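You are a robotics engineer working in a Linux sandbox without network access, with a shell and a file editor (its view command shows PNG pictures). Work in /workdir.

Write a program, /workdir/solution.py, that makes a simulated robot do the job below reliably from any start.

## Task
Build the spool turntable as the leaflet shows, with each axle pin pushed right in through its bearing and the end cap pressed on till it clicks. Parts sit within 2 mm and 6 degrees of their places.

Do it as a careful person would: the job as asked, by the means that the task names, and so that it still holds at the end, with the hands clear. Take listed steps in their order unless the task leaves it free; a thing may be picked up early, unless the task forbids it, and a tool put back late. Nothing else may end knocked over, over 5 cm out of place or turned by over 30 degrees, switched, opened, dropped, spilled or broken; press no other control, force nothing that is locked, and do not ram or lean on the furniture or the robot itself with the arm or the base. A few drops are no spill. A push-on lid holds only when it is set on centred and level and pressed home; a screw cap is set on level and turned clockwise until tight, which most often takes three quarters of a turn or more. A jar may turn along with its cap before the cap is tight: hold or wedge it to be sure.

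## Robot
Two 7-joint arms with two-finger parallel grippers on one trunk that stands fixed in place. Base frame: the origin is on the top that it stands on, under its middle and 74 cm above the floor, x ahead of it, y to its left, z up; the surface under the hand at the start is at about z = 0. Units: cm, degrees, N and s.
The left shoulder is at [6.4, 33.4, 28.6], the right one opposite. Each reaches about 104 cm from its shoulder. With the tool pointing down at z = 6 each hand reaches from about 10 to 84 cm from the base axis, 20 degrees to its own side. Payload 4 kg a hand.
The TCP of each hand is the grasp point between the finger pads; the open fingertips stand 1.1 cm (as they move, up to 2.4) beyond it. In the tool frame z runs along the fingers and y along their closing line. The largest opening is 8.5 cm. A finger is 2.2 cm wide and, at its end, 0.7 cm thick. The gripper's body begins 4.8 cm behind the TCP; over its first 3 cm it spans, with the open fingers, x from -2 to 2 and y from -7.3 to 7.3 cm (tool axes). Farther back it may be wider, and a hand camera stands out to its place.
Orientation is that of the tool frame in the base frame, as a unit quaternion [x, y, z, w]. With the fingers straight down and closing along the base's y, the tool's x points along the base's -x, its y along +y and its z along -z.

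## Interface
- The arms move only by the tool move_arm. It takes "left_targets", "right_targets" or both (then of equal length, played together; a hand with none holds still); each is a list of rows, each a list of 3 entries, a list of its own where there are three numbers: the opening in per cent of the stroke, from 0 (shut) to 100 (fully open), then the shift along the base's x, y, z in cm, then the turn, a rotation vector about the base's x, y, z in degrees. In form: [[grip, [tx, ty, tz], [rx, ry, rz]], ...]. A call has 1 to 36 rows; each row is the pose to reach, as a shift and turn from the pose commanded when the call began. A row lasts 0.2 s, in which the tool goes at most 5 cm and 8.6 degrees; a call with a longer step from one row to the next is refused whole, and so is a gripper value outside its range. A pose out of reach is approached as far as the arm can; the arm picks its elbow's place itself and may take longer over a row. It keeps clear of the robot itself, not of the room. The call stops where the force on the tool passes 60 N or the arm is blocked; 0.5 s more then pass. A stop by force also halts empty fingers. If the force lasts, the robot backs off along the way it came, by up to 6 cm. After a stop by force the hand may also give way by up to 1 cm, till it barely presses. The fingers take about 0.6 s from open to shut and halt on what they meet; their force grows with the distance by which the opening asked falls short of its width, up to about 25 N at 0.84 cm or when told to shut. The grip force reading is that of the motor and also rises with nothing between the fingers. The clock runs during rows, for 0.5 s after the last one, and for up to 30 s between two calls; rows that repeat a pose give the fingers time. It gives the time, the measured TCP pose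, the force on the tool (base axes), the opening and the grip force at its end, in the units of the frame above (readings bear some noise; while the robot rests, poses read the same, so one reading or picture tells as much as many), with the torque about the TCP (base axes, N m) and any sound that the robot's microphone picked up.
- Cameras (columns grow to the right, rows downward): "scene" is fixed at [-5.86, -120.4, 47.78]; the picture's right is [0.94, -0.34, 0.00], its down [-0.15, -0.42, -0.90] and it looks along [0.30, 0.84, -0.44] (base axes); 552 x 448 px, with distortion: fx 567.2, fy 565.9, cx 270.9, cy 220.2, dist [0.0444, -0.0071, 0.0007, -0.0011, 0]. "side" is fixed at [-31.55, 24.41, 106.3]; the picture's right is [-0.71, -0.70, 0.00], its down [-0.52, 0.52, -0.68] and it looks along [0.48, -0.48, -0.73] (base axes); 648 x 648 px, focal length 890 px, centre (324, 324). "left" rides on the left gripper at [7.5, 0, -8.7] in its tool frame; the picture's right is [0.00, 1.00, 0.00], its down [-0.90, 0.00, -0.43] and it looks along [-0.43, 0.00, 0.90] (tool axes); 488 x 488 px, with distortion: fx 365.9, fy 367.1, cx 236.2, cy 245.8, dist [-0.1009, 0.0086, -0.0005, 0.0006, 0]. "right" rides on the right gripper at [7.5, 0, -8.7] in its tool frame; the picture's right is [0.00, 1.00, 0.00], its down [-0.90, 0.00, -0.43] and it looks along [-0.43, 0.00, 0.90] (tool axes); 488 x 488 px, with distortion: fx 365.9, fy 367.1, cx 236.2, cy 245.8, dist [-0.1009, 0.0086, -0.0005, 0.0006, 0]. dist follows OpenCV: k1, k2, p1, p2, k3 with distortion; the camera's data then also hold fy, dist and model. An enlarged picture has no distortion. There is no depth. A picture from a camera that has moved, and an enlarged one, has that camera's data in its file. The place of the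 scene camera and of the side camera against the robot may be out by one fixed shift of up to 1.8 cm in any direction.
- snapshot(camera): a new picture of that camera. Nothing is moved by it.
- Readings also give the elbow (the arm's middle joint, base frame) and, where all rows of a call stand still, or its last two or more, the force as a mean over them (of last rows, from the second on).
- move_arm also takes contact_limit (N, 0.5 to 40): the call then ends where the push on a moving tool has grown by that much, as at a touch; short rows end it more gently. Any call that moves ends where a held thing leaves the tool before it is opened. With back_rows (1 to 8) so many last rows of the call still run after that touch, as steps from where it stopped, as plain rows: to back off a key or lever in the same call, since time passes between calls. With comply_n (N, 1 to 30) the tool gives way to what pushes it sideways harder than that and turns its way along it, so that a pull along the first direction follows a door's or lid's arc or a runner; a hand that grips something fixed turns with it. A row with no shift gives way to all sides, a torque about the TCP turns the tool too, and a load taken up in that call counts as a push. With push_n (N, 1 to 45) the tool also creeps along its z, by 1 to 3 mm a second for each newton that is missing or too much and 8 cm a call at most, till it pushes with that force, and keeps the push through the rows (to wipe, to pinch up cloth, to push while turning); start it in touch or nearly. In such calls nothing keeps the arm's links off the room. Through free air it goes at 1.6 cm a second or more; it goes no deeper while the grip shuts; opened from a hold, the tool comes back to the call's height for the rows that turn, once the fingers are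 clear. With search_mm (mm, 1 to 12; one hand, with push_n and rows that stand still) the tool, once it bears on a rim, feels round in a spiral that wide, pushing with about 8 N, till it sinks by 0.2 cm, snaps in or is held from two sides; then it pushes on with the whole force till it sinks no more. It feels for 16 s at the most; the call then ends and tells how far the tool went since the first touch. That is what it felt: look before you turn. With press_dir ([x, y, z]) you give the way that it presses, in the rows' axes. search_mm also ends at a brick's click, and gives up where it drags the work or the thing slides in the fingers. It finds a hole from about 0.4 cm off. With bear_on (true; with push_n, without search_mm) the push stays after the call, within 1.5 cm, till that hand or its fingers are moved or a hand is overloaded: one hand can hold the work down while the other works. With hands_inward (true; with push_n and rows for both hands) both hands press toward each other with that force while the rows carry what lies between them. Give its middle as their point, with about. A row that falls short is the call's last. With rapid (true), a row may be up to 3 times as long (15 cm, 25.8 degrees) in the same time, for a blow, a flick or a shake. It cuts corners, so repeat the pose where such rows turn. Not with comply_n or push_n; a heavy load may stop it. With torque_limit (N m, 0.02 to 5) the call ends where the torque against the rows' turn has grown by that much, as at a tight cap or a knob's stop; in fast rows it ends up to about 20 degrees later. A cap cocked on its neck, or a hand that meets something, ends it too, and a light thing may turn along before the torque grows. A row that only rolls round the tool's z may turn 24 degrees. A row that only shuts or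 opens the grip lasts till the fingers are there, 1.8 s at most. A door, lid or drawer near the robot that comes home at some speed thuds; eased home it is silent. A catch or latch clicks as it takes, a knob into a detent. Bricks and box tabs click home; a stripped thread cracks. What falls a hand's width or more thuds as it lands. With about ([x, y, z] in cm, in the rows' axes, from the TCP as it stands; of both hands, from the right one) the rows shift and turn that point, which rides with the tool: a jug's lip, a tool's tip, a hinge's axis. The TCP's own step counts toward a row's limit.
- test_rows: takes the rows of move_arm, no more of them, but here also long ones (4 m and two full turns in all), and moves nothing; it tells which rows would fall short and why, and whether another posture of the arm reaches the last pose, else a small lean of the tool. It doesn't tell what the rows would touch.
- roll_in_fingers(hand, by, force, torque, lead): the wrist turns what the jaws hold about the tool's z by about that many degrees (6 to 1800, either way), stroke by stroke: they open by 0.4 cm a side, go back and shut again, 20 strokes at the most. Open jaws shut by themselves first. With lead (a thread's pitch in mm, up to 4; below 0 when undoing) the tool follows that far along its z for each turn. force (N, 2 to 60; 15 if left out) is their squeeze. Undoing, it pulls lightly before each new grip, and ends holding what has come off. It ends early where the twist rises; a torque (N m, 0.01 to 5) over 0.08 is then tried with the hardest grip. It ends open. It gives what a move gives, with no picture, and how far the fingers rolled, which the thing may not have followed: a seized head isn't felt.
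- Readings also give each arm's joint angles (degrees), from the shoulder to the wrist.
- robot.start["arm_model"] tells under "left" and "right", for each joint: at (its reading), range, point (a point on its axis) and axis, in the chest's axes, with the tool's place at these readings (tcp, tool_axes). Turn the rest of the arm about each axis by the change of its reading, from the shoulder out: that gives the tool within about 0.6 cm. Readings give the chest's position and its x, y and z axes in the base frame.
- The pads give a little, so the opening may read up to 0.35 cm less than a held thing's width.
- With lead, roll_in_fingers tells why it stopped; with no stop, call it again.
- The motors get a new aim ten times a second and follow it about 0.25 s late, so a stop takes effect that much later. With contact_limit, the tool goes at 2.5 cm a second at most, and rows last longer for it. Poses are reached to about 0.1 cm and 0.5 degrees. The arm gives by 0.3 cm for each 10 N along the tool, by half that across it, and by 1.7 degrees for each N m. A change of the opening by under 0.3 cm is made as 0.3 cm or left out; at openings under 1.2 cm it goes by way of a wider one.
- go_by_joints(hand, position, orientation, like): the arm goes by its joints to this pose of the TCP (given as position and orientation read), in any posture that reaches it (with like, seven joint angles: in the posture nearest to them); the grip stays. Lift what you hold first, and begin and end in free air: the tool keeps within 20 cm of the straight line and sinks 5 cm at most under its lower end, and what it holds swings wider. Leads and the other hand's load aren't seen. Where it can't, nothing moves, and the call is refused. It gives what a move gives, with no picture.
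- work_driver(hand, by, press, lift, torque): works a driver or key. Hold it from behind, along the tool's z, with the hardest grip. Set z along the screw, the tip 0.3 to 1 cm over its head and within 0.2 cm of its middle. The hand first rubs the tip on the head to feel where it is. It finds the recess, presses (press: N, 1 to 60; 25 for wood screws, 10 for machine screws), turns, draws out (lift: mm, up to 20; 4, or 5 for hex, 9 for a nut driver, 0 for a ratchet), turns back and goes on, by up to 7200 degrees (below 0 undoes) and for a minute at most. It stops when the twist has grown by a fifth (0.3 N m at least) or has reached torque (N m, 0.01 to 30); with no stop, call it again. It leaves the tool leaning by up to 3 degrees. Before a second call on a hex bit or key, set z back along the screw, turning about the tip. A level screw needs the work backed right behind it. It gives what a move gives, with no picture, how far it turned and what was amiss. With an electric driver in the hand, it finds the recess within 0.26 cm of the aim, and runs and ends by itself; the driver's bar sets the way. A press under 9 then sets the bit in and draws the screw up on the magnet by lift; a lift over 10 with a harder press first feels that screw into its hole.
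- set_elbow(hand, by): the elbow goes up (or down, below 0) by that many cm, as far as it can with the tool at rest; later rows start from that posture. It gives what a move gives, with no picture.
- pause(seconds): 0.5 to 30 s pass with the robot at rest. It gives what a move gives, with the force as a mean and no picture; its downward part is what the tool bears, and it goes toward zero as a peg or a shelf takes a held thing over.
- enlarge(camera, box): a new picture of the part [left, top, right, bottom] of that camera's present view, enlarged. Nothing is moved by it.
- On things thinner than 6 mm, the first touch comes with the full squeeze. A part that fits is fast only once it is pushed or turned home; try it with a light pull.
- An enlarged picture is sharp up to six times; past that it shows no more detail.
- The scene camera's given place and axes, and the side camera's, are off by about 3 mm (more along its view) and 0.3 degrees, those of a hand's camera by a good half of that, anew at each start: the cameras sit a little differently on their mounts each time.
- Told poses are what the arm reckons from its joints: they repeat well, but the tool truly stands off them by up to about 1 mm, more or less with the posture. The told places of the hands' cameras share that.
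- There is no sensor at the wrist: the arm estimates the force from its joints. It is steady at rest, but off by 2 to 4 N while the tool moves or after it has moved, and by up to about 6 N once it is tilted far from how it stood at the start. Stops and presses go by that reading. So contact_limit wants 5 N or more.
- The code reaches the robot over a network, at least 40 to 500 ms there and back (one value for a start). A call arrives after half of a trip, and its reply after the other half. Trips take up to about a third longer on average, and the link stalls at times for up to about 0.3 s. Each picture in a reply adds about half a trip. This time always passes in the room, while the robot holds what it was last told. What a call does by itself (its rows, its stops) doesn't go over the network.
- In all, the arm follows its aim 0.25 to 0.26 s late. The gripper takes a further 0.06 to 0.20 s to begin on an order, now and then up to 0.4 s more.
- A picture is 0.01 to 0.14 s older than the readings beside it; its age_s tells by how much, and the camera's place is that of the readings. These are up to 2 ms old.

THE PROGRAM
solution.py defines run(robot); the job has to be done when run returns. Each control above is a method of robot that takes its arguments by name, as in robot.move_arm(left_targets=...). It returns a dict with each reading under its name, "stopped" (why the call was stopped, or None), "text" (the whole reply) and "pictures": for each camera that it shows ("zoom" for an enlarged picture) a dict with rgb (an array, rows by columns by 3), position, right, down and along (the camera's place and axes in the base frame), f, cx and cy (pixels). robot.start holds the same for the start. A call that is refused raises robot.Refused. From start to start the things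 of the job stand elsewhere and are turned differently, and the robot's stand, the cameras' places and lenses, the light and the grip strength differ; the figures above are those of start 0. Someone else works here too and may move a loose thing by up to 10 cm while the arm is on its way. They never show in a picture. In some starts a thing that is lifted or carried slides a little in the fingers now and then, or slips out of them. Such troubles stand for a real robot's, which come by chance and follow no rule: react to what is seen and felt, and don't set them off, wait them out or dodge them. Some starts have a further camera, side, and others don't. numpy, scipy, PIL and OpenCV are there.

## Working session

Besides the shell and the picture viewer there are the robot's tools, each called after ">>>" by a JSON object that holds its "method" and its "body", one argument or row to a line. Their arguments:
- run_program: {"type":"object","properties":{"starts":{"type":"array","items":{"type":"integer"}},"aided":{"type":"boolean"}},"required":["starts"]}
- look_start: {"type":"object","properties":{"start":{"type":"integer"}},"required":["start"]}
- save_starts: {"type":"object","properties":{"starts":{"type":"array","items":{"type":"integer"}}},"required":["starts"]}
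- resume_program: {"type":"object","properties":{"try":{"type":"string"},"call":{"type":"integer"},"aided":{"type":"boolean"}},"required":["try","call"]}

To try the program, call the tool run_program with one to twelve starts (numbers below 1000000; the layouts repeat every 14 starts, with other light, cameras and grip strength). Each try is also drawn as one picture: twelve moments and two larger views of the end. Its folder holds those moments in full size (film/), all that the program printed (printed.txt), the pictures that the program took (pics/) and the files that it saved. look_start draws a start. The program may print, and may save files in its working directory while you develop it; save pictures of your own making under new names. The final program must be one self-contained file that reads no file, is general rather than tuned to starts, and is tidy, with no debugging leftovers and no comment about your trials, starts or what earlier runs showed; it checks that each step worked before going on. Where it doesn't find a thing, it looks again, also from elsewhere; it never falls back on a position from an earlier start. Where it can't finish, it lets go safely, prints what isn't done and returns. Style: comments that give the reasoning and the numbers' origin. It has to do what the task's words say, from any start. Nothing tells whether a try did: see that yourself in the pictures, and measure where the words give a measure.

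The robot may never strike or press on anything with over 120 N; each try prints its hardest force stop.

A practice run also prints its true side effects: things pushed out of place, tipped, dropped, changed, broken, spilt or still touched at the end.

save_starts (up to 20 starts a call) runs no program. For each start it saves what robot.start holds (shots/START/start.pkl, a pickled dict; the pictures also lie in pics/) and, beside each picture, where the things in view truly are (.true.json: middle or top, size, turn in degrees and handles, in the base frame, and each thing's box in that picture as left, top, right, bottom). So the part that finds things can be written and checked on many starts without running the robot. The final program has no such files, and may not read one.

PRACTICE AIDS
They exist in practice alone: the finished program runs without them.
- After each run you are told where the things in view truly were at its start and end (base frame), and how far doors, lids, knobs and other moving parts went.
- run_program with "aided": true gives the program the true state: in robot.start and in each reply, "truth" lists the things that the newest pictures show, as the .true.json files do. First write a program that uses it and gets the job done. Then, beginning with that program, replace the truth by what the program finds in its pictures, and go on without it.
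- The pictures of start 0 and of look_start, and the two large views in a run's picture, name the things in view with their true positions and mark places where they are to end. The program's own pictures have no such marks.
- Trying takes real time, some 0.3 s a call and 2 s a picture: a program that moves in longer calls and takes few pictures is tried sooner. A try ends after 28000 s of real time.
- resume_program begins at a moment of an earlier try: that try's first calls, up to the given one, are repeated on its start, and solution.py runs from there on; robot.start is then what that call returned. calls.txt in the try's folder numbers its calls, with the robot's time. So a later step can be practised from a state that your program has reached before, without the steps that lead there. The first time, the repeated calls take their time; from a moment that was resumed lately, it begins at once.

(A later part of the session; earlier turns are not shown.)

```bash
cd /workdir; cat src/4_map.py src/5_arm.py
```

```text
# ----------------------------------------------------------------------------------------------
# The table from above: where the parts roughly lie, and what else stands in the way.
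# ----------------------------------------------------------------------------------------------

CELL = 0.25
GRID = np.stack(np.meshgrid(np.arange(-25, 62, CELL), np.arange(-105, 55, CELL), indexing='ij'), -1)


def cell_of(points):
    index = np.rint((np.asarray(points)[..., :2] - GRID[0, 0]) / CELL).astype(int)
    return np.clip(index[..., 0], 0, GRID.shape[0] - 1), np.clip(index[..., 1], 0, GRID.shape[1] - 1)


def ring_kernel(inner, outer):
    steps = np.arange(-int(outer / CELL), int(outer / CELL) + 1) * CELL
    radius = np.hypot(*np.meshgrid(steps, steps))
    return ((radius >= inner) & (radius <= outer)).astype(np.uint8)


def grown(mask, distance):
    return cv2.dilate(mask.astype(np.uint8), ring_kernel(0, distance)) > 0


def footprints(bodies):
    """The cells over which these (solid, pose) pairs lie."""
    mask = np.zeros(GRID.shape[:2], np.uint8)
    for solid, frame in bodies:
        cells = np.column_stack(cell_of(apply(frame, solid.corners))[::-1]).astype(np.int32)
        cv2.fillConvexPoly(mask, cv2.convexHull(cells), 1)
    return mask > 0


class TopView:
    """Counts for each cell of the table how many pictures showed it, and in which colour."""

    def __init__(self):
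        self.seen = np.zeros(GRID.shape[:2], np.float32)
        self.votes = {name: self.seen.copy() for name in ('table', 'grey', 'green', 'red', 'orange', 'steel')}

    def add(self, picture, table_blueness, in_the_way):
        # Half a cm up is about the middle of the parts, so that they keep their place from all sides.
        points = np.dstack([GRID, np.full(GRID.shape[:2], 0.5)])
        pixels = picture.project(points)
        steep = norm(GRID - picture.eye[:2], axis=2) < 2 * picture.eye[2]
        covered = picture.covered_by(picture.hand + in_the_way).astype(np.float32)
        seen = picture.shows(pixels) & steep & (sample(covered, pixels) == 0)
        colours = {name: picture.colour(name) for name in ('green', 'red', 'orange')}
        plain = np.maximum.reduce(list(colours.values())) < 0.3
        # Grey things are about 0.24 less blue than the table under any light.
        offset = picture.blueness() - table_blueness
        colours['table'] = plain & (abs(offset) < 0.125)
        colours['grey'] = plain & (offset < -0.125) & (offset > -0.5)
        colours['steel'] = picture.glints()
        self.seen += seen
        for name, image in colours.items():
            self.votes[name] += seen * sample(image.astype(np.float32), pixels)

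    def share(self, name):
        return self.votes[name] / np.maximum(self.seen, 1)

    def blobs(self, share, smallest, largest, ground=False):
        """The points of each patch of that area (cm2) that has table, or known `ground`, around it,
        the clearest first. That leaves out the leaflets' drawings and bits of other equipment."""
        labels, _ = ndimage.label(share > 0.45)
        areas = np.bincount(labels.ravel()) * CELL ** 2
        found = []
        for label in np.flatnonzero((areas >= smallest) & (areas <= largest)):
            patch = labels == label
            around = grown(patch, 1.75) & ~grown(patch, 0.75) & (self.seen > 0)
            clear = np.maximum(self.share('table'), ground)[around].mean() if around.any() else 0
            if clear > 0.55:
                found.append((clear * share[patch].mean(), GRID[patch]))
        return [points for _, points in sorted(found, key=lambda entry: -entry[0])]

    def disc(self, name, radius, ground):
        """The middle of the best disc of that colour and size with table or known `ground` around it, or None."""
        def mean(share, kernel):
            def spread(image):
                return cv2.filter2D(image, -1, kernel / kernel.sum(), borderType=cv2.BORDER_CONSTANT)
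            seen = spread(np.minimum(self.seen, 1))
            return np.where(seen > 0.4, spread(share * (self.seen > 0)) / np.maximum(seen, 0.4), 0)
        inside = mean(self.share(name), ring_kernel(radius - 2.5, radius - 0.25))
        outside = mean(np.maximum(self.share('table'), ground), ring_kernel(radius + 0.25, radius + 1.5))
        best = np.unravel_index((inside + outside).argmax(), inside.shape)
        return GRID[best] if inside[best] > 0.7 and outside[best] > 0.55 else None

    def rack(self):
        """The pose of the bearing rack, a grey strip of 18.5 x 3 cm, with x toward the flat bearing."""
        for points in self.blobs(self.share('grey') + self.share('red'), 35, 90):
            centre, sides, angle = cv2.minAreaRect(points.astype(np.float32))
            if 17 < max(sides) < 21 and min(sides) < 5:
                along = heading(angle if sides[0] > sides[1] else angle + 90)
                offsets = (points - centre) @ along[:2]
                redness = self.share('red')[cell_of(points)]
                sign = 1 if redness[offsets > 6].sum() > redness[offsets < -6].sum() else -1
                return pose([*centre, 0], turn(Z, azimuth(sign * along)))
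        return None

    def obstacles(self, explained):
        """Where the table is, and how high things may be where no picture showed it. The `explained`
        cells hold known things."""
        # Only what hangs together with the table counts as free: the leaflets have table-blue drawings.
        labels, _ = ndimage.label((self.votes['table'] > 0.6) | explained)
        free = labels == 1 + np.bincount(labels.ravel(), minlength=2)[1:].argmax()
        # Wide unknown areas are the leaflets or what lies past the table. A leaflet is 27 cm high
        # and leans away at 58 degrees, so count up from the last free cell on the robot's side.
        kernel = np.ones((int(8 / CELL) + 1, int(24 / CELL) + 1), np.uint8)
        wide = grown(cv2.morphologyEx((~free).astype(np.uint8), cv2.MORPH_OPEN, kernel), 3.0) & ~free
        rows = np.arange(len(free))[:, None]
        last_free = np.maximum.accumulate(np.where(free, rows, -1), axis=0)
        slope = np.where(last_free < 0, 0, np.minimum(1 + 1.7 * CELL * (rows - last_free), 28))
        # The other equipment on the table is up to 8 cm high. Thin lines are edges and scratches.
        small = cv2.morphologyEx((~free & ~wide).astype(np.uint8), cv2.MORPH_OPEN, ring_kernel(0, 1.25))
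        return ~wide, np.where(wide, slope, 9.0 * small).astype(np.float32)


# ----------------------------------------------------------------------------------------------
# One arm: what it can reach, and its moves and pictures.
# ----------------------------------------------------------------------------------------------

class Setback(Exception):
    """Something didn't go as planned. The step is tried again from what is seen then."""


class Failure(Exception):
    """The job cannot be finished."""


# From arm_model: shoulder to elbow, elbow to wrist, and wrist to TCP.
UPPER_ARM, FOREARM, WRIST = 42.1, 31.4, 30.95


class Arm:
    def __init__(self, robot, name):
        self.robot, self.name = robot, name
        self.shoulder = np.array(robot.start['chest position']) + [*robot.start['arm_model'][name]['point'][0][:2], 0]
        self.lens = robot.start['pictures'][name]
        self.mounts = []
        self.table_blueness = None
        self.load, self.grasp = None, None       # the part in the fingers, and its pose in the tool frame
        self.taken_from, self.mishaps = None, 0  # where that part lay, and how often placing it has failed
        self.grip = 100.0
        self.shunned = []                        # tool poses at which something has failed
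        self.rested = True
        self.read(robot.start)

    def read(self, reply):
        self.tool = pose(reply[self.name + '_position'],
                         Rotation.from_quat(reply[self.name + '_orientation']).as_matrix())
        self.width = reply[self.name + '_width']
        self.force = np.array(reply[self.name + '_contact_force'])
        if self.load:
            self.load.pose = self.tool @ self.grasp
        return reply

    # ---- Reach

    def strain(self, tools):
        """For an array of tool poses: 0 where the arm is at ease with its elbow up, more near a limit,
        and infinite past it. The limits are those of the joints, less a margin. The upper arm also
        has to lean toward the wrist: if it passes the vertical, joint 1 can run round to its end."""
        pointing = tools[..., :3, 2]
        wrist = tools[..., :3, 3] - WRIST * pointing - self.shoulder
        span = norm(wrist, axis=-1, keepdims=True)
        outward = wrist / span
        upward = Z - outward * outward[..., 2:]
        upward /= norm(upward, axis=-1, keepdims=True)
        along = (span ** 2 + FOREARM ** 2 - UPPER_ARM ** 2) / (2 * span)
        forearm = (along * outward - np.sqrt(np.maximum(FOREARM ** 2 - along ** 2, 0)) * upward) / FOREARM
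        hinge = np.cross(forearm, pointing)
        bend = np.degrees(np.arctan2(norm(hinge, axis=-1), (forearm * pointing).sum(-1)))
        spin = np.degrees(np.arctan2((hinge * tools[..., :3, 0]).sum(-1), -(hinge * tools[..., :3, 1]).sum(-1)))
        # Joint 5 turns the hinge of the wrist out of the level when the tool leans sideways.
        twist = np.degrees(np.arccos(np.clip((hinge * np.cross(upward, outward)).sum(-1)
                                             / np.maximum(norm(hinge, axis=-1), 1e-6), -1, 1)))
        elbow_out = ((wrist - FOREARM * forearm) * wrist)[..., :2].sum(-1) / norm(wrist[..., :2], axis=-1)
        room = np.stack([(span[..., 0] - 25.2) / 2, (72.3 - span[..., 0]) / 3, (elbow_out - 2) / 5,
                         (bend - 15) / 12, (112 - bend) / 8,
                         (163 - abs(spin)) / 20, (80 - twist) / 25, (150 - abs(azimuth(wrist))) / 10,
                         (110 + np.sign(self.shoulder[1]) * azimuth(wrist)) / 30])          # not behind the trunk
        return np.where((room > 0).all(0), 0.3 * (np.maximum(1 - room, 0) ** 2).sum(0), np.inf)

    def coordinates(self, tool):
        """Numbers in which a straight line is an easy motion for the joints: the wrist's distance and
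        bearing from the shoulder, the TCP's height, the tool's lean (two angles) and its spin."""
        wrist = place_of(tool) - WRIST * tool[:3, 2] - self.shoulder
        local = turn(Z, -azimuth(wrist)) @ tool[:3, :3]
        lean = unit(np.cross(-Z, local[:, 2])) * angle_between(-Z, local[:, 2])
        spin = azimuth((turn(unit(lean), -norm(lean)) @ local)[:, 0])
        return np.array([np.hypot(*wrist[:2]), azimuth(wrist), tool[2, 3], lean[0], lean[1], spin])

    def tool_at(self, coordinates):
        distance, bearing, height, *lean, spin = coordinates
        lean = np.array([*lean, 0])
        rotation = turn(Z, bearing) @ turn(unit(lean), norm(lean)) @ tool_rotation(180 + spin)
        position = self.shoulder + distance * heading(bearing) + WRIST * rotation[:, 2]
        return pose([*position[:2], height], rotation)

    def swing(self, start, end):
        """Poses along a straight line in those coordinates, at most 3 cm and 7 degrees apart."""
        probes = [self.tool_at(start + (end - start) * k) for k in np.linspace(0, 1, 9)]
        count = 8 * max(max(norm(place_of(b) - place_of(a)) / 3, norm(rotation_vector(b[:3, :3] @ a[:3, :3].T)) / 7)
                        for a, b in zip(probes, probes[1:]))
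        return [self.tool_at(start + (end - start) * k) for k in np.linspace(0, 1, int(count) + 2)[1:]]

    # ---- Moves

    def rows(self, path):
        """Rows count from the commanded pose. Counting them from the measured one instead takes
        out whatever error the last move left."""
        rows, last = [], np.zeros(3)
        for goal in path:
            vector = rotation_vector(goal[:3, :3] @ self.tool[:3, :3].T)
            last = min(vector, vector - 360 * unit(vector), key=lambda option: norm(option - last))     # past half a turn
            rows.append([float(self.grip), (place_of(goal) - place_of(self.tool)).tolist(), last.tolist()])
        return rows

    def would_reach(self, path, then):
        """The robot's own test, which also knows where the arm would meet the rest of the robot."""
        every = len(path) // 30 + 1
        try:
            reply = self.robot.test_rows(**{self.name + '_targets': self.rows([*path[::-every][::-1], *then])})
        except self.robot.Refused:
            return False
        return not reply.get(self.name + ' hand would fall short')

    def command(self, path, **options):
        self.rested = False
        try:
            return self.read(self.robot.move_arm(**{self.name + '_targets': self.rows(path)}, **options))
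        except self.robot.Refused as reason:
            raise Setback(f'a move was refused ({reason})')

    def follow(self, path, **options):
        # 24 rows keep a call's whole turn under 180 degrees.
        for first in range(0, len(path), 24):
            reply = self.command(path[first:first + 24], **options)
            if reply['stopped']:
                raise Setback(f'the {self.name} arm stopped: {reply["stopped"]}')
            if norm(place_of(self.tool) - place_of(path[first:first + 24][-1])) > 1.0:
                raise Setback(f'the {self.name} arm fell short')

    def go(self, goal, step=2.0):
        self.follow(straight(self.tool, goal, step))

    def settle(self, goal):
        """Correct an error of place above half a mm, which is about the least that the joints resolve."""
        for _ in range(2):
            if norm(place_of(goal) - place_of(self.tool)) > 0.05 or not np.allclose(goal[:3, :3], self.tool[:3, :3], atol=0.015):
                self.go(goal, 1.0)

    def feel(self, goal, step=0.3, limit=7.0):
        """Go slowly, and stop at a touch. The force reading wanders by up to 4 N in motion.
        Returns how far short of the goal the hand is."""
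        reply = self.command(straight(self.tool, goal, max(step, norm(place_of(goal) - place_of(self.tool)) / 34)),
                             contact_limit=limit)
        return norm(place_of(goal) - place_of(self.tool)) if reply['stopped'] else 0.0

    def open_to(self, width):
        self.grip = float(np.clip(100 * width / OPEN, 0, 100))
        self.command([self.tool] * 2)

    def raise_elbow(self):
        """The elbow drifts sideways in long moves, and that uses up the range of the wrist."""
        try:
            self.read(self.robot.set_elbow(hand=self.name, by=20))
        except self.robot.Refused:
            pass

    def has_dropped(self):
        return self.load is not None and self.width < held_width(self.load.kind, self.grasp) - 0.45

    def wait(self, seconds):
        self.read(self.robot.pause(seconds=seconds))
        self.rested = True

    # ---- Pictures

    @property
    def mount(self):
        return np.median(self.mounts, axis=0) if self.mounts else CAMERA_PLACE

    @property
    def eye(self):
        return apply(self.tool, self.mount)

    def look(self, points=None, border=0.5):
        """A picture of those points and `border` cm around them, or else of the whole view."""
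        if not self.rested:
            self.wait(0.5)           # a picture is a little older than the readings that go with it
        size = self.lens['rgb'].shape[0] - 1
        low, side = np.zeros(2), size
        if points is not None:
            local = (apply(inverse(self.tool), points) - self.mount) @ CAMERA_AXES.T
            depth = np.maximum(local[:, 2:], 3.0)
            slopes = np.clip(local[:, :2] / depth, -1, 1)
            slopes *= 1 + self.lens.get('dist', [0])[0] * (slopes ** 2).sum(1, keepdims=True)
            pixels = np.clip(self.lens['f'] * slopes + [self.lens['cx'], self.lens['cy']], 0, size)
            # Past six times a picture shows no more detail.
            side = int(np.clip(np.ptp(pixels, axis=0).max() + 2 * border * self.lens['f'] / depth.mean(), size / 6, size))
            low = np.clip((pixels.min(0) + pixels.max(0) - side) / 2, 0, size - side)
        left, top = int(low[0]), int(low[1])
        reply = self.robot.enlarge(camera=self.name, box=[left, top, left + side, top + side])
        return Picture(reply['pictures']['zoom'], self.tool, self.width, self.mount)
```

```bash
cd /workdir; cat src/7_scene.py
```

```text
# ----------------------------------------------------------------------------------------------
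# Keeping track of the parts.
# ----------------------------------------------------------------------------------------------

# Views that together cover the table in front of the leaflets and around the arms' columns: the hand's
# bearing from its shoulder, and its spin. An idle hand is parked at its first view.
SURVEY = {'left': [(45, 30), (-40, -110), (-65, 0)],
          'right': [(-80, 0), (-120, 0), (-50, -40), (-20, -55), (20, 55), (50, 40), (70, 0)]}

# How much of a part's outline must lie on edges. Bare steel mirrors its surroundings, so it gives least.
SUPPORT = {'base': 0.62, 'bearing': 0.45, 'pin': 0.65, 'platter': 0.6, 'cap': 0.6}


class Scene:
    """The hands, the parts and what is known of their places."""

    def __init__(self, robot):
        self.arms = [Arm(robot, name) for name in ('left', 'right')]
        self.room = Room(self.arms)
        self.base, self.platter, self.cap = Part('base'), Part('platter'), Part('cap')
        self.bearings, self.pins = [Part('bearing') for _ in range(4)], [Part('pin') for _ in range(3)]
        self.room.parts = [self.base, *self.bearings, *self.pins, self.platter, self.cap]
        self.overview, self.explained = None, []

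    # ---- Getting about

    def route(self, arm, goal, *then):
        """Bring a hand to a pose from which it can go on to the others. Returns False if there is no way."""
        if norm(place_of(goal) - place_of(arm.tool)) < 0.15 and np.allclose(goal[:3, :3], arm.tool[:3, :3], atol=0.02):
            return True
        for attempt, path in enumerate(islice(routes(self.room, arm, goal, max(arm.width, arm.grip * OPEN / 100)), 4)):
            if attempt == 1:
                arm.raise_elbow()
            if arm.would_reach(path, then):
                arm.follow(path)
                return True
        arm.shunned.append([goal, *then][-1])
        return False

    @staticmethod
    def survey_pose(arm, bearing, spin):
        return arm.tool_at([PARK_DISTANCE, bearing, PARK_HEIGHT, 0, 0, spin])

    def park(self, arm):
        if not self.route(arm, self.survey_pose(arm, *SURVEY[arm.name][0])):
            raise Setback(f'the {arm.name} hand cannot get out of the way')

    def travel(self, arm, goal, *then):
        """Like route, after the other hand has made room."""
        for other in self.arms:
            if other is not arm:
                self.park(other)
        return self.route(arm, goal, *then)

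    def visits(self, target, distance, count, arms=None, sights=()):
        """Bring a hand to one viewpoint after another. A platter in the fingers blocks the view."""
        arms = [arm for arm in arms or self.arms if arm.load is not self.platter]
        ways = islice(viewpoints(self.room, arms, target, distance, sights), count + 3)
        return islice((arm for arm, tool in ways if self.travel(arm, tool)), count)

    # ---- Parts whose places are about known

    def sight(self, arm, part, guesses, spread, reach, axes=np.eye(3)):
        """Take a picture of a part and fit its shape, starting from each guess."""
        shape = SHAPES[part.kind]
        picture = arm.look(np.vstack([apply(guess, solid.corners) for guess in guesses for solid in shape]), reach + 0.3)
        others = self.room.robot + self.room.bodies(without=[part])
        return max((fit(picture, shape, guess, spread, reach, others, axes) for guess in guesses),
                   key=lambda found: found.score)

    def locate(self, arm, part, reach):
        """Measure a part that rests within `reach` of where it was. Its height is known from what it
        rests on, to within the 1 mm by which the hand's pose may be off. Returns False if the hand
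        hides too much of it to tell."""
        covered = part is self.base and self.platter.seat
        seen = self.platter if covered else part
        lean = 3.0 if part.kind == 'bearing' else 0.3
        found = self.sight(arm, seen, [seen.pose], [reach, reach, 0.06, lean, lean, 8 * reach], reach)
        if part is self.base and found.length < 20:
            return False
        if found.support < SUPPORT[seen.kind]:
            part.found = False
            raise Setback(f'the {part.kind} is not where it was')
        part.pose = shifted(part.pose, (place_of(found.pose) - place_of(seen.pose)) * [1, 1, 0]) if covered else found.pose
        return True

    def locate_base(self, arm):
        """Measure the base with this hand, so that the errors of the arm cancel. Returns False if
        the hand had to leave its place for that."""
        if self.locate(arm, self.base, 0.8):
            return True
        if any(self.locate(arm, self.base, 0.8) for _ in self.visits(place_of(self.base.pose), 24, 2, [arm])):
            return False
        raise Setback('the base is hidden')

    def base_gave_way(self, arm, shift):
        """Whether the base has gone along with most of that shift."""
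        before = self.base.pose
        found = self.sight(arm, self.base, [before, shifted(before, shift)], [0.3, 0.3, 0.02, 0.2, 0.2, 2], 0.3)
        if found.support >= SUPPORT['base']:
            self.base.pose = found.pose
        return (place_of(self.base.pose) - place_of(before)) @ shift > 0.5 * shift @ shift

    def measure_load(self, arm):
        """Measure the part in the fingers. The pads centre it and keep its axis parallel to them, but it
        may slide or swivel between them."""
        part = arm.load
        guesses, axes, roll = [part.pose], arm.tool[:3, :3], 0.5
        if part.kind == 'pin' and not is_lengthwise(arm.grasp):
            # A pin lies on a flat, so it is taken across its corners (1.61 cm). In the fingers it may roll
            # onto its flats (1.40 cm) and sink by 2.5 mm. The opening tells how far it has rolled.
            for _ in range(5):
                if 1.44 < arm.width < 1.57:
                    arm.wait(1.0)
            was = (azimuth(arm.grasp[1]) + 30) % 60 - 30
            now = 30.0 if arm.width < 1.5 else 0.0
            rolled = part.pose @ pose(rotation=turn(Z, was - now))
            guesses = [rolled] + [shifted(rolled, 0.25 * arm.tool[:3, 2])] * int(abs(abs(was) - now) > 15)
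            axes, roll = np.array([rolled[:3, 2], axes[:, 1], np.cross(rolled[:3, 2], axes[:, 1])]).T, 4.0
        if part is self.cap:
            guesses.append(part.pose @ FLIP)             # it is nearly alike at both ends
        for reach, swivel in ((0.3, 8), (0.9, 30)):
            starts = [pose(place_of(guess), turn(axes[:, 1], angle) @ guess[:3, :3])
                      for guess in guesses for angle in (0, -swivel, swivel)]
            found = self.sight(arm, part, starts, [reach / 2, 0.03, reach / 2, roll, 20 * reach, 0.5], reach, axes)
            if found.support >= SUPPORT[part.kind]:
                part.pose, arm.grasp = found.pose, inverse(arm.tool) @ found.pose
                return
        raise Setback(f'the {part.kind} in the fingers is unclear')

    def inspect(self, part):
        """Look at a part in its seat, which leaves it little freedom except along its way out."""
        seat = part.seat
        at_hand = [arm for arm in self.arms if level_distance(place_of(arm.tool), place_of(seat.pose)) < 4 and arm.tool[2, 3] < 15]
        for arm in chain(at_hand, self.visits(place_of(seat.pose), 17, 3)):
            if self.locate(arm, self.base, 0.8):
                guesses = [pose(place_of(seat.pose) + out * unit(seat.way_out), part.pose[:3, :3]) for out in (0, 0.5, 1)]
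                found = self.sight(arm, part, guesses, [0.4, 0.06, 0.06, 3, 3, 3], 0.4, axes_along(seat.way_out))
                if found.support >= max(SUPPORT[part.kind], 0.5):
                    part.pose = found.pose
                    part.checked = is_in(part, seat)
                    if part.checked:
                        return
        part.set_seat(None)
        part.found = False
        raise Setback(f'the {part.kind} is not in its place')

    # ---- The first look round

    def sweep(self, offset):
        """Bring the hands to views from all over the table, with their bearings changed by `offset`."""
        for arm in self.arms:
            for bearing, spin in SURVEY[arm.name][::-1 if arm.name == 'left' else 1]:
                if not arm.load and self.travel(arm, self.survey_pose(arm, bearing + offset, spin)):
                    yield arm

    def calibrate(self, arm, pictures):
        """The camera's place on the hand, and the colour of the table in its pictures."""
        arm.mounts += [mount for mount in map(measure_mount, pictures) if mount is not None]
        blueness = []
        for picture in pictures:
            picture.eye = apply(picture.tool, arm.mount)
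            rows, columns = picture.rgb.shape[:2]
            ground = picture.on_level(np.stack(np.meshgrid(np.arange(columns), np.arange(rows)), -1), 0)
            # The robot stands on the table, and most of what lies just in front of it is bare.
            bare = (abs(ground[..., 0] - 17) < 13) & (abs(ground[..., 1]) < 45)
            blueness.append(picture.blueness()[bare & ~picture.covered_by(picture.hand + self.room.robot)])
        arm.table_blueness = np.median(np.concatenate(blueness))

    def candidates(self, view, kind):
        """Places in a top view where a part of that kind may lie."""
        ground = grown(footprints(self.room.bodies()), 0.5)
        if kind in ('base', 'platter'):
            centre = view.disc(*{'base': ('orange', BASE_RADIUS), 'platter': ('grey', PLATTER_RADIUS)}[kind], ground)
            return [] if centre is None else [centre]
        # Seen from above a pin covers 4 cm2, the cap 3 to 7, and a bearing 1.5 to 4, not all of it bright.
        colour, smallest, largest = {'pin': ('green', 1.2, 8), 'cap': ('red', 2, 10), 'bearing': ('steel', 0.4, 7)}[kind]
        return [points.mean(0) for points in view.blobs(view.share(colour), smallest, largest, ground)]

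    def identify(self, part, place):
        """Take a close look, and if need be a second from elsewhere, at whether and how the part lies on the table there."""
        for arm in self.visits(np.array([*place, 0.5]), 30, 2):
            found = self.sight(arm, part, resting_poses(part.kind, place), [0.7, 0.7, 0.1, 1, 1, 15], 0.8)
            if found.support >= SUPPORT[part.kind]:
                if part is self.base and part.pose is not None:
                    # The three forks look alike; take it that the base has turned as little as may be.
                    found.pose = max(found.pose @ SPINS[::16], key=lambda frame: frame[:3, 0] @ part.pose[:3, 0])
                part.pose, part.found = found.pose, True
                return True
        return False

    def chart(self, bodies):
        """Whatever the survey showed on the table, other than these bodies, becomes an obstacle."""
        self.explained += bodies
        # Slanted views smear a thing by up to 2 cm beyond its foot.
        self.room.table, heights = self.overview.obstacles(grown(footprints(self.explained), 2.0))
        self.room.heights = cv2.dilate(heights, ring_kernel(0, 0.75))

    def survey(self):
        """Map the table and find the parts. A second round, from other places, adds what the first missed."""
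        for arm in self.arms:
            # Nothing is known yet, so only go up, and in from the wall.
            arm.go(shifted(arm.tool, max(PARK_HEIGHT - arm.tool[2, 3], 0) * Z), 3.0)
            arm.go(self.survey_pose(arm, *arm.coordinates(arm.tool)[[1, 5]]), 3.0)
        pictures = []
        for offset in (0, 15):
            pictures += [(arm, arm.look()) for arm in self.sweep(offset)]
            for arm in self.arms:
                self.calibrate(arm, [picture for taker, picture in pictures if taker is arm])
            view = TopView()
            for arm, picture in pictures:
                view.add(picture, arm.table_blueness, self.room.robot)
            rack = view.rack()
            places = {kind: self.candidates(view, kind) for kind in ('base', 'pin', 'platter', 'cap')}
            if rack is not None and len(places['pin']) >= 3 and all(places.values()):
                break
        if rack is not None:
            self.room.rack = [(solid, rack) for solid in RACK]
            frames = [pose([x, 0, 1.5], np.array([Y, Z, X]).T) for x in RACK_SLOTS] + [pose([RACK_PEG, 0, 1.6])]
            for bearing, frame in zip(self.bearings, frames):
                bearing.pose, bearing.found = rack @ frame, True
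        self.overview = view
        self.chart(self.room.rack + self.room.robot + [
            (Solid(rings((RADII[kind], 0))), pose([*place, 0]))
            for kind in places for place in places[kind][:3 if kind == 'pin' else 1]])
        for kind in places:
            for place in places[kind]:
                missing = [part for part in self.room.parts if part.kind == kind and not part.found]
                if missing:
                    self.identify(missing[0], place)

    # ---- Parts that someone has moved, or that have fallen

    def outlooks(self, part):
        """(arm, places where the part may be) for view after view: first round its last place, then everywhere."""
        last = np.zeros(2) if part.pose is None else part.pose[:2, 3]
        nearby = [] if part.pose is None else [self.visits(np.array([*last, 0]), distance, 3) for distance in (30, 45)]
        for arm in chain(*nearby, self.sweep(0), self.sweep(15)):
            if not arm.load and arm.grip < 100:
                arm.open_to(OPEN)
            # Hide the things that look like the part.
            rivals = [body for other in self.room.parts if other.kind in ('bearing', 'pin', 'cap') for body in other.bodies()]
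            if part.kind == 'bearing':
                rivals += self.room.rack + [(POST[1], self.base.pose)] * self.base.found
            view = TopView()
            view.add(arm.look(), arm.table_blueness, self.room.robot + rivals * (part.kind not in ('base', 'platter')))
            places = [place for place in self.candidates(view, part.kind) if self.room.table[cell_of(place)]]
            yield arm, sorted(places, key=lambda place: norm(place - last))[:3]

    def landings(self, kind, eye, place):
        """Poses in which a part that is seen toward that place may lie, on the table or on what stands there."""
        ray = np.linspace(eye, [*place, 0.5], 150)
        landed = ray[:, 2] < 0.501
        for solid, frame in self.room.bodies():
            if solid.radius > HUB_RADIUS and kind != 'platter':
                landed |= solid.distance(apply(inverse(frame), ray)) < 0.5
        point = ray[landed.argmax()]
        frames = [shifted(frame, (point[2] - 0.5) * Z) for frame in resting_poses(kind, point)]
        if kind == 'platter':           # it may lean on the base
            middle = ray[np.argmax(ray[:, 2] < 3)]
            frames += [pose(middle, turn(heading(angle), lean)) for angle in range(0, 360, 45) for lean in (12, 30)]
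        return frames

    def triangulate(self, part, seats):
        """The pose of a part that may lie anywhere and anyhow. One view gives the line on which it
        lies, and a second, from another side, how far along that line."""
        for count, (arm, places) in enumerate(self.outlooks(part)):
            eye = arm.eye
            choices = [self.landings(part.kind, eye, place) for place in places]
            if count < 3 and part.pose is not None:
                choices += [[part.pose], self.landings(part.kind, eye, part.pose[:2, 3])]
                choices += [[seat.pose] for seat in seats if level_distance(place_of(seat.pose), place_of(part.pose)) < 3]
            leads = [self.sight(arm, part, guesses, [1.5, 0.6, 0.6, 12, 12, 12], 1.2 if part is self.platter else 0.7,
                                axes_along(place_of(guesses[0]) - eye)) for guesses in choices]
            leads = [lead for lead in leads if lead.support > SUPPORT[part.kind] and not any(
                other.found and other is not part and other.kind == part.kind
                and norm(place_of(other.pose) - place_of(lead.pose)) < 1 for other in self.room.parts)]
            for lead in sorted(leads, key=lambda lead: -lead.score)[:2]:
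                sight = place_of(lead.pose) - eye
                for other in self.visits(place_of(lead.pose), 22, 2, sights=[sight]):
                    found = self.sight(other, part, [lead.pose] + [lead.pose @ FLIP] * (part is self.cap),
                                       [1.0, 0.1, 0.1, 8, 8, 8], 0.7, axes_along(sight))
                    if found.support > max(SUPPORT[part.kind], 0.6):
                        on_base = self.base.found and level_distance(place_of(found.pose), place_of(self.base.pose)) < BASE_RADIUS
                        return at_rest(part.kind, found.pose, BASE_TOP if on_base else 0)
        raise Failure(f'the {part.kind} cannot be found')

    def search(self, part, seats):
        """Find a lost part, which may also have fallen into one of these seats."""
        unseen = part.pose is None
        if part is not self.base:
            part.pose, part.found = self.triangulate(part, seats), True
            part.set_seat(next((seat for seat in seats if is_in(part, seat)), None))
        elif self.platter.seat:
            # The platter hides the base. If it is level and at its height, the base is under it.
            frame, part.found = self.triangulate(self.platter, []), True
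            if abs(frame[2, 3] - self.platter.pose[2, 3]) < 0.4 and angle_between(frame[:3, 2], Z) < 4:
                part.pose = shifted(part.pose, (place_of(frame) - place_of(self.platter.pose)) * [1, 1, 0])
            else:
                self.platter.set_seat(None)
                self.platter.pose = frame
        elif any(self.identify(part, place) for _, places in self.outlooks(part) for place in places):
            for other in self.room.parts:
                other.checked = False
        else:
            raise Failure('the base cannot be found')
        if unseen:
            self.chart(part.bodies())
```

```bash
cd /workdir; cat src/8_job.py
```

```text
# ----------------------------------------------------------------------------------------------
# The job.
# ----------------------------------------------------------------------------------------------

EASY = 2.0           # a transfer that costs more is worth an extra step that makes it easier
EXTRA_STEP = 1.0


class Job(Scene):
    def __init__(self, robot):
        super().__init__(robot)
        self.steps = leaflet_steps(self.base)

    def empty(self, seats):
        return [seat for seat in seats if all(part.seat is not seat for part in self.room.parts)]

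    def next_seats(self):
        return next(filter(None, map(self.empty, self.steps)), [])

    # ---- Picking up

    def pick(self, plan):
        arm, part = plan.arm, plan.part
        width = held_width(part.kind, plan.grasp)

        def grasp():
            return part.pose @ inverse(plan.grasp)

        arm.grip = 100 * (width + SPARE) / OPEN
        if not self.travel(arm, backed_off(grasp()), grasp()):
            raise Setback(f'the {arm.name} hand has no way to the {part.kind}')
        try:
            self.locate(arm, part, 0.8)
            arm.go(backed_off(grasp(), 3.0))
            if arm.feel(grasp(), 0.5):
                raise Setback(f'the fingers met something on their way to the {part.kind}')
            self.locate(arm, part, 0.3)
            if norm(place_of(grasp()) - place_of(arm.tool)) > 0.1:
                arm.go(grasp())
            arm.open_to(0)
            if abs(arm.width - width) > 0.3:
                raise Setback(f'the fingers closed to {arm.width} cm on the {part.kind}')
        except Setback:
            arm.shunned.append(grasp())
            raise
        arm.load, arm.grasp = part, inverse(arm.tool) @ part.pose
        arm.taken_from, arm.mishaps = part.pose, 0
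        if part.kind == 'pin':
            # It may roll in the fingers once it is off the table. Let that happen before it is carried.
            arm.go(shifted(arm.tool, 0.6 * Z))
            arm.wait(3.0)
        if part is not self.base:
            arm.go(shifted(arm.tool, 2.0 * Z), 0.7)
            self.measure_load(arm)

    # ---- Putting in place

    def hover(self, arm, part, seat, grasp):
        """Bring the hand over a seat. Returns the way the part is to lie there, in the seat's frame."""
        for _, frame in islice(clear_placings(self.room, arm, part, seat, grasp), 5):
            tool = frame @ inverse(grasp)
            entry = shifted(tool, seat.way_out)
            if self.travel(arm, shifted(entry, max(TRAVEL_HEIGHT - entry[2, 3], 1.5) * Z), entry, tool):
                return inverse(seat.pose) @ frame
        return None

    def place(self, arm, seat):
        """Put the load in a seat. Returns False if, as it is held, it cannot be brought there."""
        part = arm.load
        # The platter hides the base, which is therefore measured before the platter is taken.
        on_sight = seat.holder and part is not self.platter
        spin = self.hover(arm, part, seat, arm.grasp)
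        if spin is not None and on_sight and not self.locate_base(arm):
            spin = self.hover(arm, part, seat, arm.grasp)
        if spin is None:
            return False
        held, planned = arm.grasp, seat.pose @ spin @ inverse(arm.grasp)

        def tool(out):
            """The hand's pose with the part that share of its way out from the seat."""
            # A part that has rolled in the fingers is not rolled back.
            across = 0 if is_lengthwise(held) else 1
            rolled = azimuth(held[across]) - azimuth(arm.grasp[across])
            result = seat.pose @ spin @ pose(rotation=turn(Z, rolled)) @ inverse(arm.grasp)
            if norm(rotation_vector(result[:3, :3] @ planned[:3, :3].T)) > 12:
                raise Setback(f'the {part.kind} has swivelled in the fingers')
            return shifted(result, out * seat.way_out)

        self.measure_load(arm)
        arm.go(shifted(tool(1), min(3.0, arm.tool[2, 3] - tool(1)[2, 3]) * Z))
        if arm.feel(tool(1), 0.5):
            raise Setback(f'the {part.kind} met something above its place')
        for _ in range(3):
            self.measure_load(arm)
            if on_sight:
                self.locate(arm, self.base, 0.3)
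            error = norm(place_of(tool(1)) - place_of(arm.tool))
            arm.settle(tool(1))
            if error < 0.3:
                break
        if part.kind == 'pin' and seat.holder:
            # The base gives way to a pin that rubs, so the pin goes 2 mm further. What it then lacks is pushed later.
            rise = self.find_hole(arm, seat, tool)
            short, allowed = arm.feel(shifted(tool(-0.1), rise * Z)), 0.9
        else:
            short, allowed = arm.feel(tool(0)), 0.35
        if short > allowed:
            arm.go(tool(1), 0.5)
            raise Setback(f'the {part.kind} stuck {short:.1f} cm short of its place')
        if seat.holder:
            part.set_seat(seat)
        else:
            part.pose = seat.pose
        self.let_go(arm)
        return True

    def find_hole(self, arm, seat, tool):
        """A pin that is 1 mm off its hole pushes the light base along, unfelt. So go 5 mm in and look,
        at one height after another, as the camera is least sure of heights. Returns the one that works."""
        for rise in (-0.03, -0.12, 0.07, -0.21, 0.16):
            arm.settle(shifted(tool(1), rise * Z))
            if not (arm.feel(shifted(tool(0.6), rise * Z)) or self.base_gave_way(arm, -0.5 * unit(seat.way_out))):
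                return rise
        arm.go(tool(1), 0.5)
        raise Setback('the pin missed its hole')

    def put_down(self, arm):
        """Lay the load on the table, in whatever way the hand can."""
        part = arm.load
        places = list(islice(spare_places(self.room, self.arms, part, place_of(arm.tool)), 12))
        for place in places if arm.mishaps < 4 else []:
            seats = [Seat(part.kind, 'a spare place', frame, Z) for frame in resting_poses(part.kind, place)]
            if self.place(arm, self.handiest(arm, seats)):
                return
        # Failing that, lower it as it is till it touches, and see afterwards how it lies.
        for place in places[:4]:
            if self.travel(arm, pose([*place, TRAVEL_HEIGHT], arm.tool[:3, :3])):
                break
        arm.feel(shifted(arm.tool, -arm.tool[2, 3] * Z))
        part.found = False
        self.let_go(arm)

    def handiest(self, arm, seats):
        return min(seats, key=lambda seat: next(clear_placings(self.room, arm, arm.load, seat, arm.grasp), [np.inf])[0])

    def move_base(self, plan):
        arm = plan.arm
        self.pick(plan)
        path = carrying(self.base.pose, plan.seat.pose, 0.8, 5.0) @ inverse(arm.grasp)
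        try:
            arm.follow([shifted(arm.tool, BASE_LIFT / 2 * Z), path[0], *path, path[-1]])
        finally:
            # Whatever happened on the way, the base goes down where it is.
            lift = self.base.pose[2, 3]
            arm.command(straight(arm.tool, shifted(arm.tool, -lift * Z), 0.2))
            self.let_go(arm)
            for part in self.room.parts:
                part.checked = False
        self.locate(arm, self.base, 0.8)

    def let_go(self, arm):
        arm.load = None
        arm.open_to(arm.width + 0.6)
        arm.follow(straight(arm.tool, backed_off(arm.tool, 1.5), 0.5)
                   + straight(backed_off(arm.tool, 1.5), backed_off(arm.tool), 1.5))

    # ---- Pressing

    def push_pin_home(self, pin):
        """Pinch the pin's head and the fork's inner wall together: the base is too light to push against."""
        seat = pin.seat
        span = PIN_HEAD + PIN_SHANK + misfit(pin, seat)[0]
        middle = apply(seat.pose, (PIN_SHANK - span / 2) * Z)
        tools = [pose(middle, tool_rotation(azimuth(seat.way_out) + side, pitch)) @ pose((0.5 - fingertip(span)) * Z)
                 for side in (-90, 90) for pitch in range(-30, 31, 10)]
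        for arm, tool in islice(easiest(self.room, self.arms, tools, span + 0.8), 5):
            arm.grip = 100 * (span + 0.8) / OPEN
            if not self.travel(arm, backed_off(tool), tool):
                continue
            before = self.base.pose
            self.locate(arm, self.base, 0.8)
            if arm.feel(self.base.pose @ inverse(before) @ tool, 0.5):
                raise Setback('the fingers met something on their way to a pin')
            arm.open_to(PIN_HEAD + PIN_SHANK - 0.5)
            # With the pin home the jaws span its length.
            width, pin.checked = arm.width, False
            pin.pressed = abs(width - PIN_HEAD - PIN_SHANK) < 0.1
            self.let_go(arm)
            if not pin.pressed:
                raise Setback(f'the fingers closed to {width} cm over a pin and its fork')
            return
        pin.pressed = misfit(pin, seat)[0] < 0.12
        if not pin.pressed:
            raise Setback('no hand can get at a pin to push it home')

    def press_cap(self):
        """Press with the shut fingers, tilted so that one edge of their tips bears on the cap's middle."""
        def tool(yaw, pitch):
            return pose(apply(self.cap.pose, CAP_HEIGHT / 2 * Z), tool_rotation(yaw, pitch)) @ pose(
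                [-np.sign(pitch), 0, -fingertip(0)])

        tools = [shifted(tool(yaw, sign * pitch), 0.6 * Z)
                 for yaw in range(0, 360, 15) for pitch in range(8, 49, 8) for sign in (-1, 1)]
        for arm, above in islice(easiest(self.room, self.arms, tools, 0.0, [self.cap]), 5):
            yaw, pitch, _ = tool_angles(above)
            arm.grip = 40.0
            if not self.travel(arm, backed_off(above), above):
                continue
            self.locate(arm, self.base, 0.8)
            arm.open_to(0)
            arm.go(shifted(tool(yaw, pitch), 0.6 * Z))
            arm.settle(shifted(tool(yaw, pitch), 0.6 * Z))
            arm.wait(0.5)
            free = arm.force[2]
            # The arm gives 0.3 mm for each newton, so a step adds under 7 N. No push fit takes over
            # 45 N: a cap that bears more in silence has already clicked as it was set on.
            for _ in range(16):
                reply = arm.command(straight(arm.tool, shifted(arm.tool, -0.2 * Z), 0.1))
                self.cap.pressed = 'snap' in reply['text'] or 'click' in reply['text'] or arm.force[2] - free > 47
                if self.cap.pressed or reply['stopped'] or arm.tool[2, 3] < tool(yaw, pitch)[2, 3] - 0.6:
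                    break
            self.cap.checked = False
            arm.command(straight(arm.tool, shifted(arm.tool, 3 * Z), 0.5))
            arm.grip = 40.0
            arm.go(backed_off(above))
            if not self.cap.pressed:
                raise Setback('the cap did not click')
            return
        raise Setback('no hand can get at the cap to press it')

    def shove(self, part):
        """Push a part out of a cramped spot with the shut fingers. Returns False if there is no way."""
        part.shoves += 1
        centre, points = place_of(part.pose), apply(part.pose, PART_POINTS[part.kind])
        # A pin that stands on its head is pushed high up, so that it lies down.
        lifts = [2.4] if part.kind == 'pin' and part.pose[2, 2] > 0.9 else [0.2, 0.55]
        clearance = self.room.clearance([part])
        ends = sorted((centre + 4 * heading(angle) for angle in range(0, 360, 20)),
                      key=lambda end: -clearance[cell_of(end)] - level_distance(end, place_of(self.base.pose)) / 2)
        for end in ends:
            push = end - centre
            swept = np.vstack([points + share * push + 0.2 * Z for share in (0.25, 0.5, 0.75, 1)])
            if self.room.is_free(swept, np.zeros(len(swept)), [part]):
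                behind = centre + unit(push) * (((points - centre) @ unit(push)).min() - 1.4)
                tools = [pose([*behind[:2], points[:, 2].min() + lift], tool_rotation(yaw, pitch)) @ pose(-fingertip(0) * Z)
                         for yaw in range(0, 360, 30) for pitch in (-20, 0, 20) for lift in lifts]
                for arm, tool in islice(easiest(self.room, self.arms, tools, 0.0), 8):
                    path = straight(tool, shifted(tool, push), 1.0)
                    arm.grip = 0.0
                    if self.room.is_clear(path, 0.0, 0.05, [part]) and self.travel(arm, backed_off(tool), tool, path[-1]):
                        part.found = False
                        if not arm.feel(tool, 0.5):
                            arm.feel(path[-1], 0.5)
                        arm.go(backed_off(arm.tool))
                        return True
        return False

    # ---- Deciding

    def loose(self, kind):
        return [part for part in self.room.parts if part.kind == kind and not part.seat]

    def direct_plan(self, parts, seats):
        """The easiest transfer in the best matching of these parts and seats."""
        plans = {(part, seat): plan_transfer(self.room, self.arms, part, seat)
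                 for part in parts for seat in seats}
        matching = min(([plans[pair] for pair in zip(order, seats)] for order in permutations(parts, len(seats))),
                       key=lambda chosen: sum(plan.cost if plan else 20 for plan in chosen))
        return cheapest(matching)

    def base_plan(self, seats):
        """A move of the base after which these seats are easier to get at, or None."""
        start, kind = self.base.pose, seats[0].kind
        model = Part(kind, seats[0].pose)
        holds = [inverse(tool) @ model.pose for _, _, tool in grasps(model) if lean_of(tool) < 1][:2]

        def hardships(frame):
            """For each seat, its cost for a part taken straight from above, with the base at that pose."""
            self.base.pose = frame
            costs = [min([5.0] + [next(clear_placings(self.room, arm, model, seat, hold), [5.0])[0]
                                  for arm in self.arms for hold in holds]) for seat in seats]
            self.base.pose = start
            return costs

        now = hardships(start)
        if min(now) < EASY:
            return None
        vacant = self.room.clearance([part for part in self.room.parts if part.seat] + [self.base]) > FORK_OUTSIDE + PIN_HEAD
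        shifts = [0 * Z] + [distance * heading(angle) for distance in (4, 8) for angle in range(0, 360, 45)
                            if vacant[cell_of(place_of(start) + distance * heading(angle))]]
        moves = [(norm(shift) / 4 + abs(angle) / 120, pose(place_of(start) + shift, turn(Z, angle) @ start[:3, :3]))
                 for shift in shifts for angle in (0, 25, -25, 45, -45, 70, -70, 95, -95, 120, -120, 150, -150)]
        best, least = None, sum(now) - EXTRA_STEP
        for effort, frame in sorted(moves, key=lambda move: move[0]):
            cost = effort + sum(hardships(frame)) if effort < least else np.inf
            plan = cost < least and plan_base_move(self.room, self.arms, self.base, frame)
            if plan and cost + plan.cost / 2 < least:
                best, least = plan, cost + plan.cost / 2
        return best

    def stagings(self, part):
        """Transfers to places on the table, in each way that the part can lie there."""
        for place in islice(spare_places(self.room, self.arms, part, place_of(self.base.pose)), 5):
            frames = resting_poses(part.kind, place)
            for frame in frames[:12:3] if part.kind == 'pin' else frames:
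                plan = plan_transfer(self.room, self.arms, part, Seat(part.kind, 'a spare place', frame, Z))
                if plan:
                    yield plan

    def staging_plan(self, parts, seats, least):
        """A transfer to a spare place from which a part goes to a seat for less than that in all, or None."""
        best = None
        for first in chain(*map(self.stagings, parts)):
            if first.cost + EXTRA_STEP < least:
                start, first.part.pose = first.part.pose, first.seat.pose
                second = cheapest(plan_transfer(self.room, self.arms, first.part, seat) for seat in seats)
                first.part.pose = start
                if second and first.cost + EXTRA_STEP + second.cost < least:
                    best, least = first, first.cost + EXTRA_STEP + second.cost
            if least < EXTRA_STEP + EASY:
                break
        return best

    def choose(self, seats):
        parts = self.loose(seats[0].kind)
        direct = self.direct_plan(parts, seats)
        if direct and direct.cost < EASY:
            return direct
        post_is_free = self.empty(self.steps[2])
        return ((post_is_free and self.base_plan(seats))
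                or self.staging_plan(parts, seats, direct.cost if direct else np.inf) or direct)

    def clearing_plan(self, part, seats):
        """For a part that has fallen onto the base, and would be in the way there."""
        direct = cheapest(plan_transfer(self.room, self.arms, part, seat) for seat in seats
                          if seat.kind == part.kind and part is not self.platter)
        if direct and direct.cost < EXTRA_STEP + EASY:
            return direct
        return cheapest(islice(self.stagings(part), 12)) or direct

    def carry_out(self, plan, parts, aim):
        if not plan:
            if not any(part is not self.platter and part.shoves < 3 and self.shove(part) for part in parts):
                raise Failure(f'no hand can {aim}')
        elif plan.part is self.base:
            self.move_base(plan)
        else:
            self.transfer(plan)

    def transfer(self, plan):
        if plan.part is self.platter and plan.seat.holder:
            # The base is measured from the posture in which the platter will be set on.
            plan.arm.grip = 100.0
            self.hover(plan.arm, plan.part, plan.seat, plan.grasp)
            self.locate_base(plan.arm)
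        self.pick(plan)
        if not self.place(plan.arm, plan.seat):
            self.put_down(plan.arm)

    def advance(self):
        """Do the next thing that the leaflet asks. Returns False when nothing is left."""
        if not self.overview:
            self.survey()
        for part in self.room.parts:
            if not part.found:
                self.search(part, [seat for seat in self.next_seats() if seat.kind == part.kind and self.base.found])
        seats = self.next_seats()
        for arm in self.arms:
            if arm.load:
                # A platter is laid down after any mishap, since the base has to be measured anew.
                fitting = seats and seats[0].kind == arm.load.kind and arm.load is not self.platter and arm.mishaps < 3
                if not (fitting and self.place(arm, self.handiest(arm, seats))):
                    self.put_down(arm)
                return True
        for part in self.room.parts:
            if not part.seat and part is not self.base and level_distance(
                    place_of(part.pose), place_of(self.base.pose)) < BASE_RADIUS + RADII[part.kind] - 0.3:
                self.carry_out(self.clearing_plan(part, seats), [part], f'take the {part.kind} off the base')
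                return True
        for part in self.room.parts:
            if part.seat and not part.checked and not (self.platter.seat and part.kind in ('bearing', 'pin')):
                self.inspect(part)
            if part.seat and part.kind == 'pin' and (not part.pressed or misfit(part, part.seat)[0] > 0.2):
                self.push_pin_home(part)
                return True
        if seats:
            self.carry_out(self.choose(seats), self.loose(seats[0].kind), f'fit {seats[0].name}')
        elif not self.cap.pressed:
            self.press_cap()
        else:
            return False
        return True

    def recover(self):
        """Get the hands out of whatever they were doing, and note what they have lost."""
        for arm in self.arms:
            arm.wait(0.5)
            arm.mishaps += 1
            if arm.has_dropped():
                part, arm.load = arm.load, None
                part.found = False
                if level_distance(place_of(part.pose), place_of(arm.taken_from)) < 1:
                    part.pose = arm.taken_from
                if part is self.platter:
                    for other in self.room.parts:
                        other.checked = False
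            if arm.tool[2, 3] < TRAVEL_HEIGHT - 1:
                if not arm.load and arm.grip == 0:
                    arm.open_to(arm.width + SPARE)
                arm.command(straight(arm.tool, shifted(arm.tool, 3 * Z) if arm.load else backed_off(arm.tool, 3), 0.7))

    def work(self):
        """A job without mishaps takes about 20 steps."""
        for _ in range(70):
            try:
                if not self.advance():
                    return
            except Setback as setback:
                print(f'Trying again: {setback}.')
                self.recover()
        raise Failure('too much went wrong')

    def stand_down(self):
        """Lay down whatever is still held, and take the hands away."""
        for arm in self.arms:
            for arm.mishaps in (0, 4):
                with suppress(Setback):
                    if arm.load:
                        self.put_down(arm)
        for arm in self.arms:
            with suppress(Setback):
                self.park(arm)

    def undone(self):
        return [f'fit {seat.name}' for seats in self.steps for seat in self.empty(seats)] + [
            f'push home {part.seat.name}' for part in [*self.pins, self.cap] if part.seat and not part.pressed]


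def run(robot):
    job = Job(robot)
    try:
        job.work()
        print('The turntable is built.')
    except (Failure, Setback) as reason:
        print(f'Giving up, as {reason}. Still to do: {", ".join(job.undone())}.')
    job.stand_down()
```

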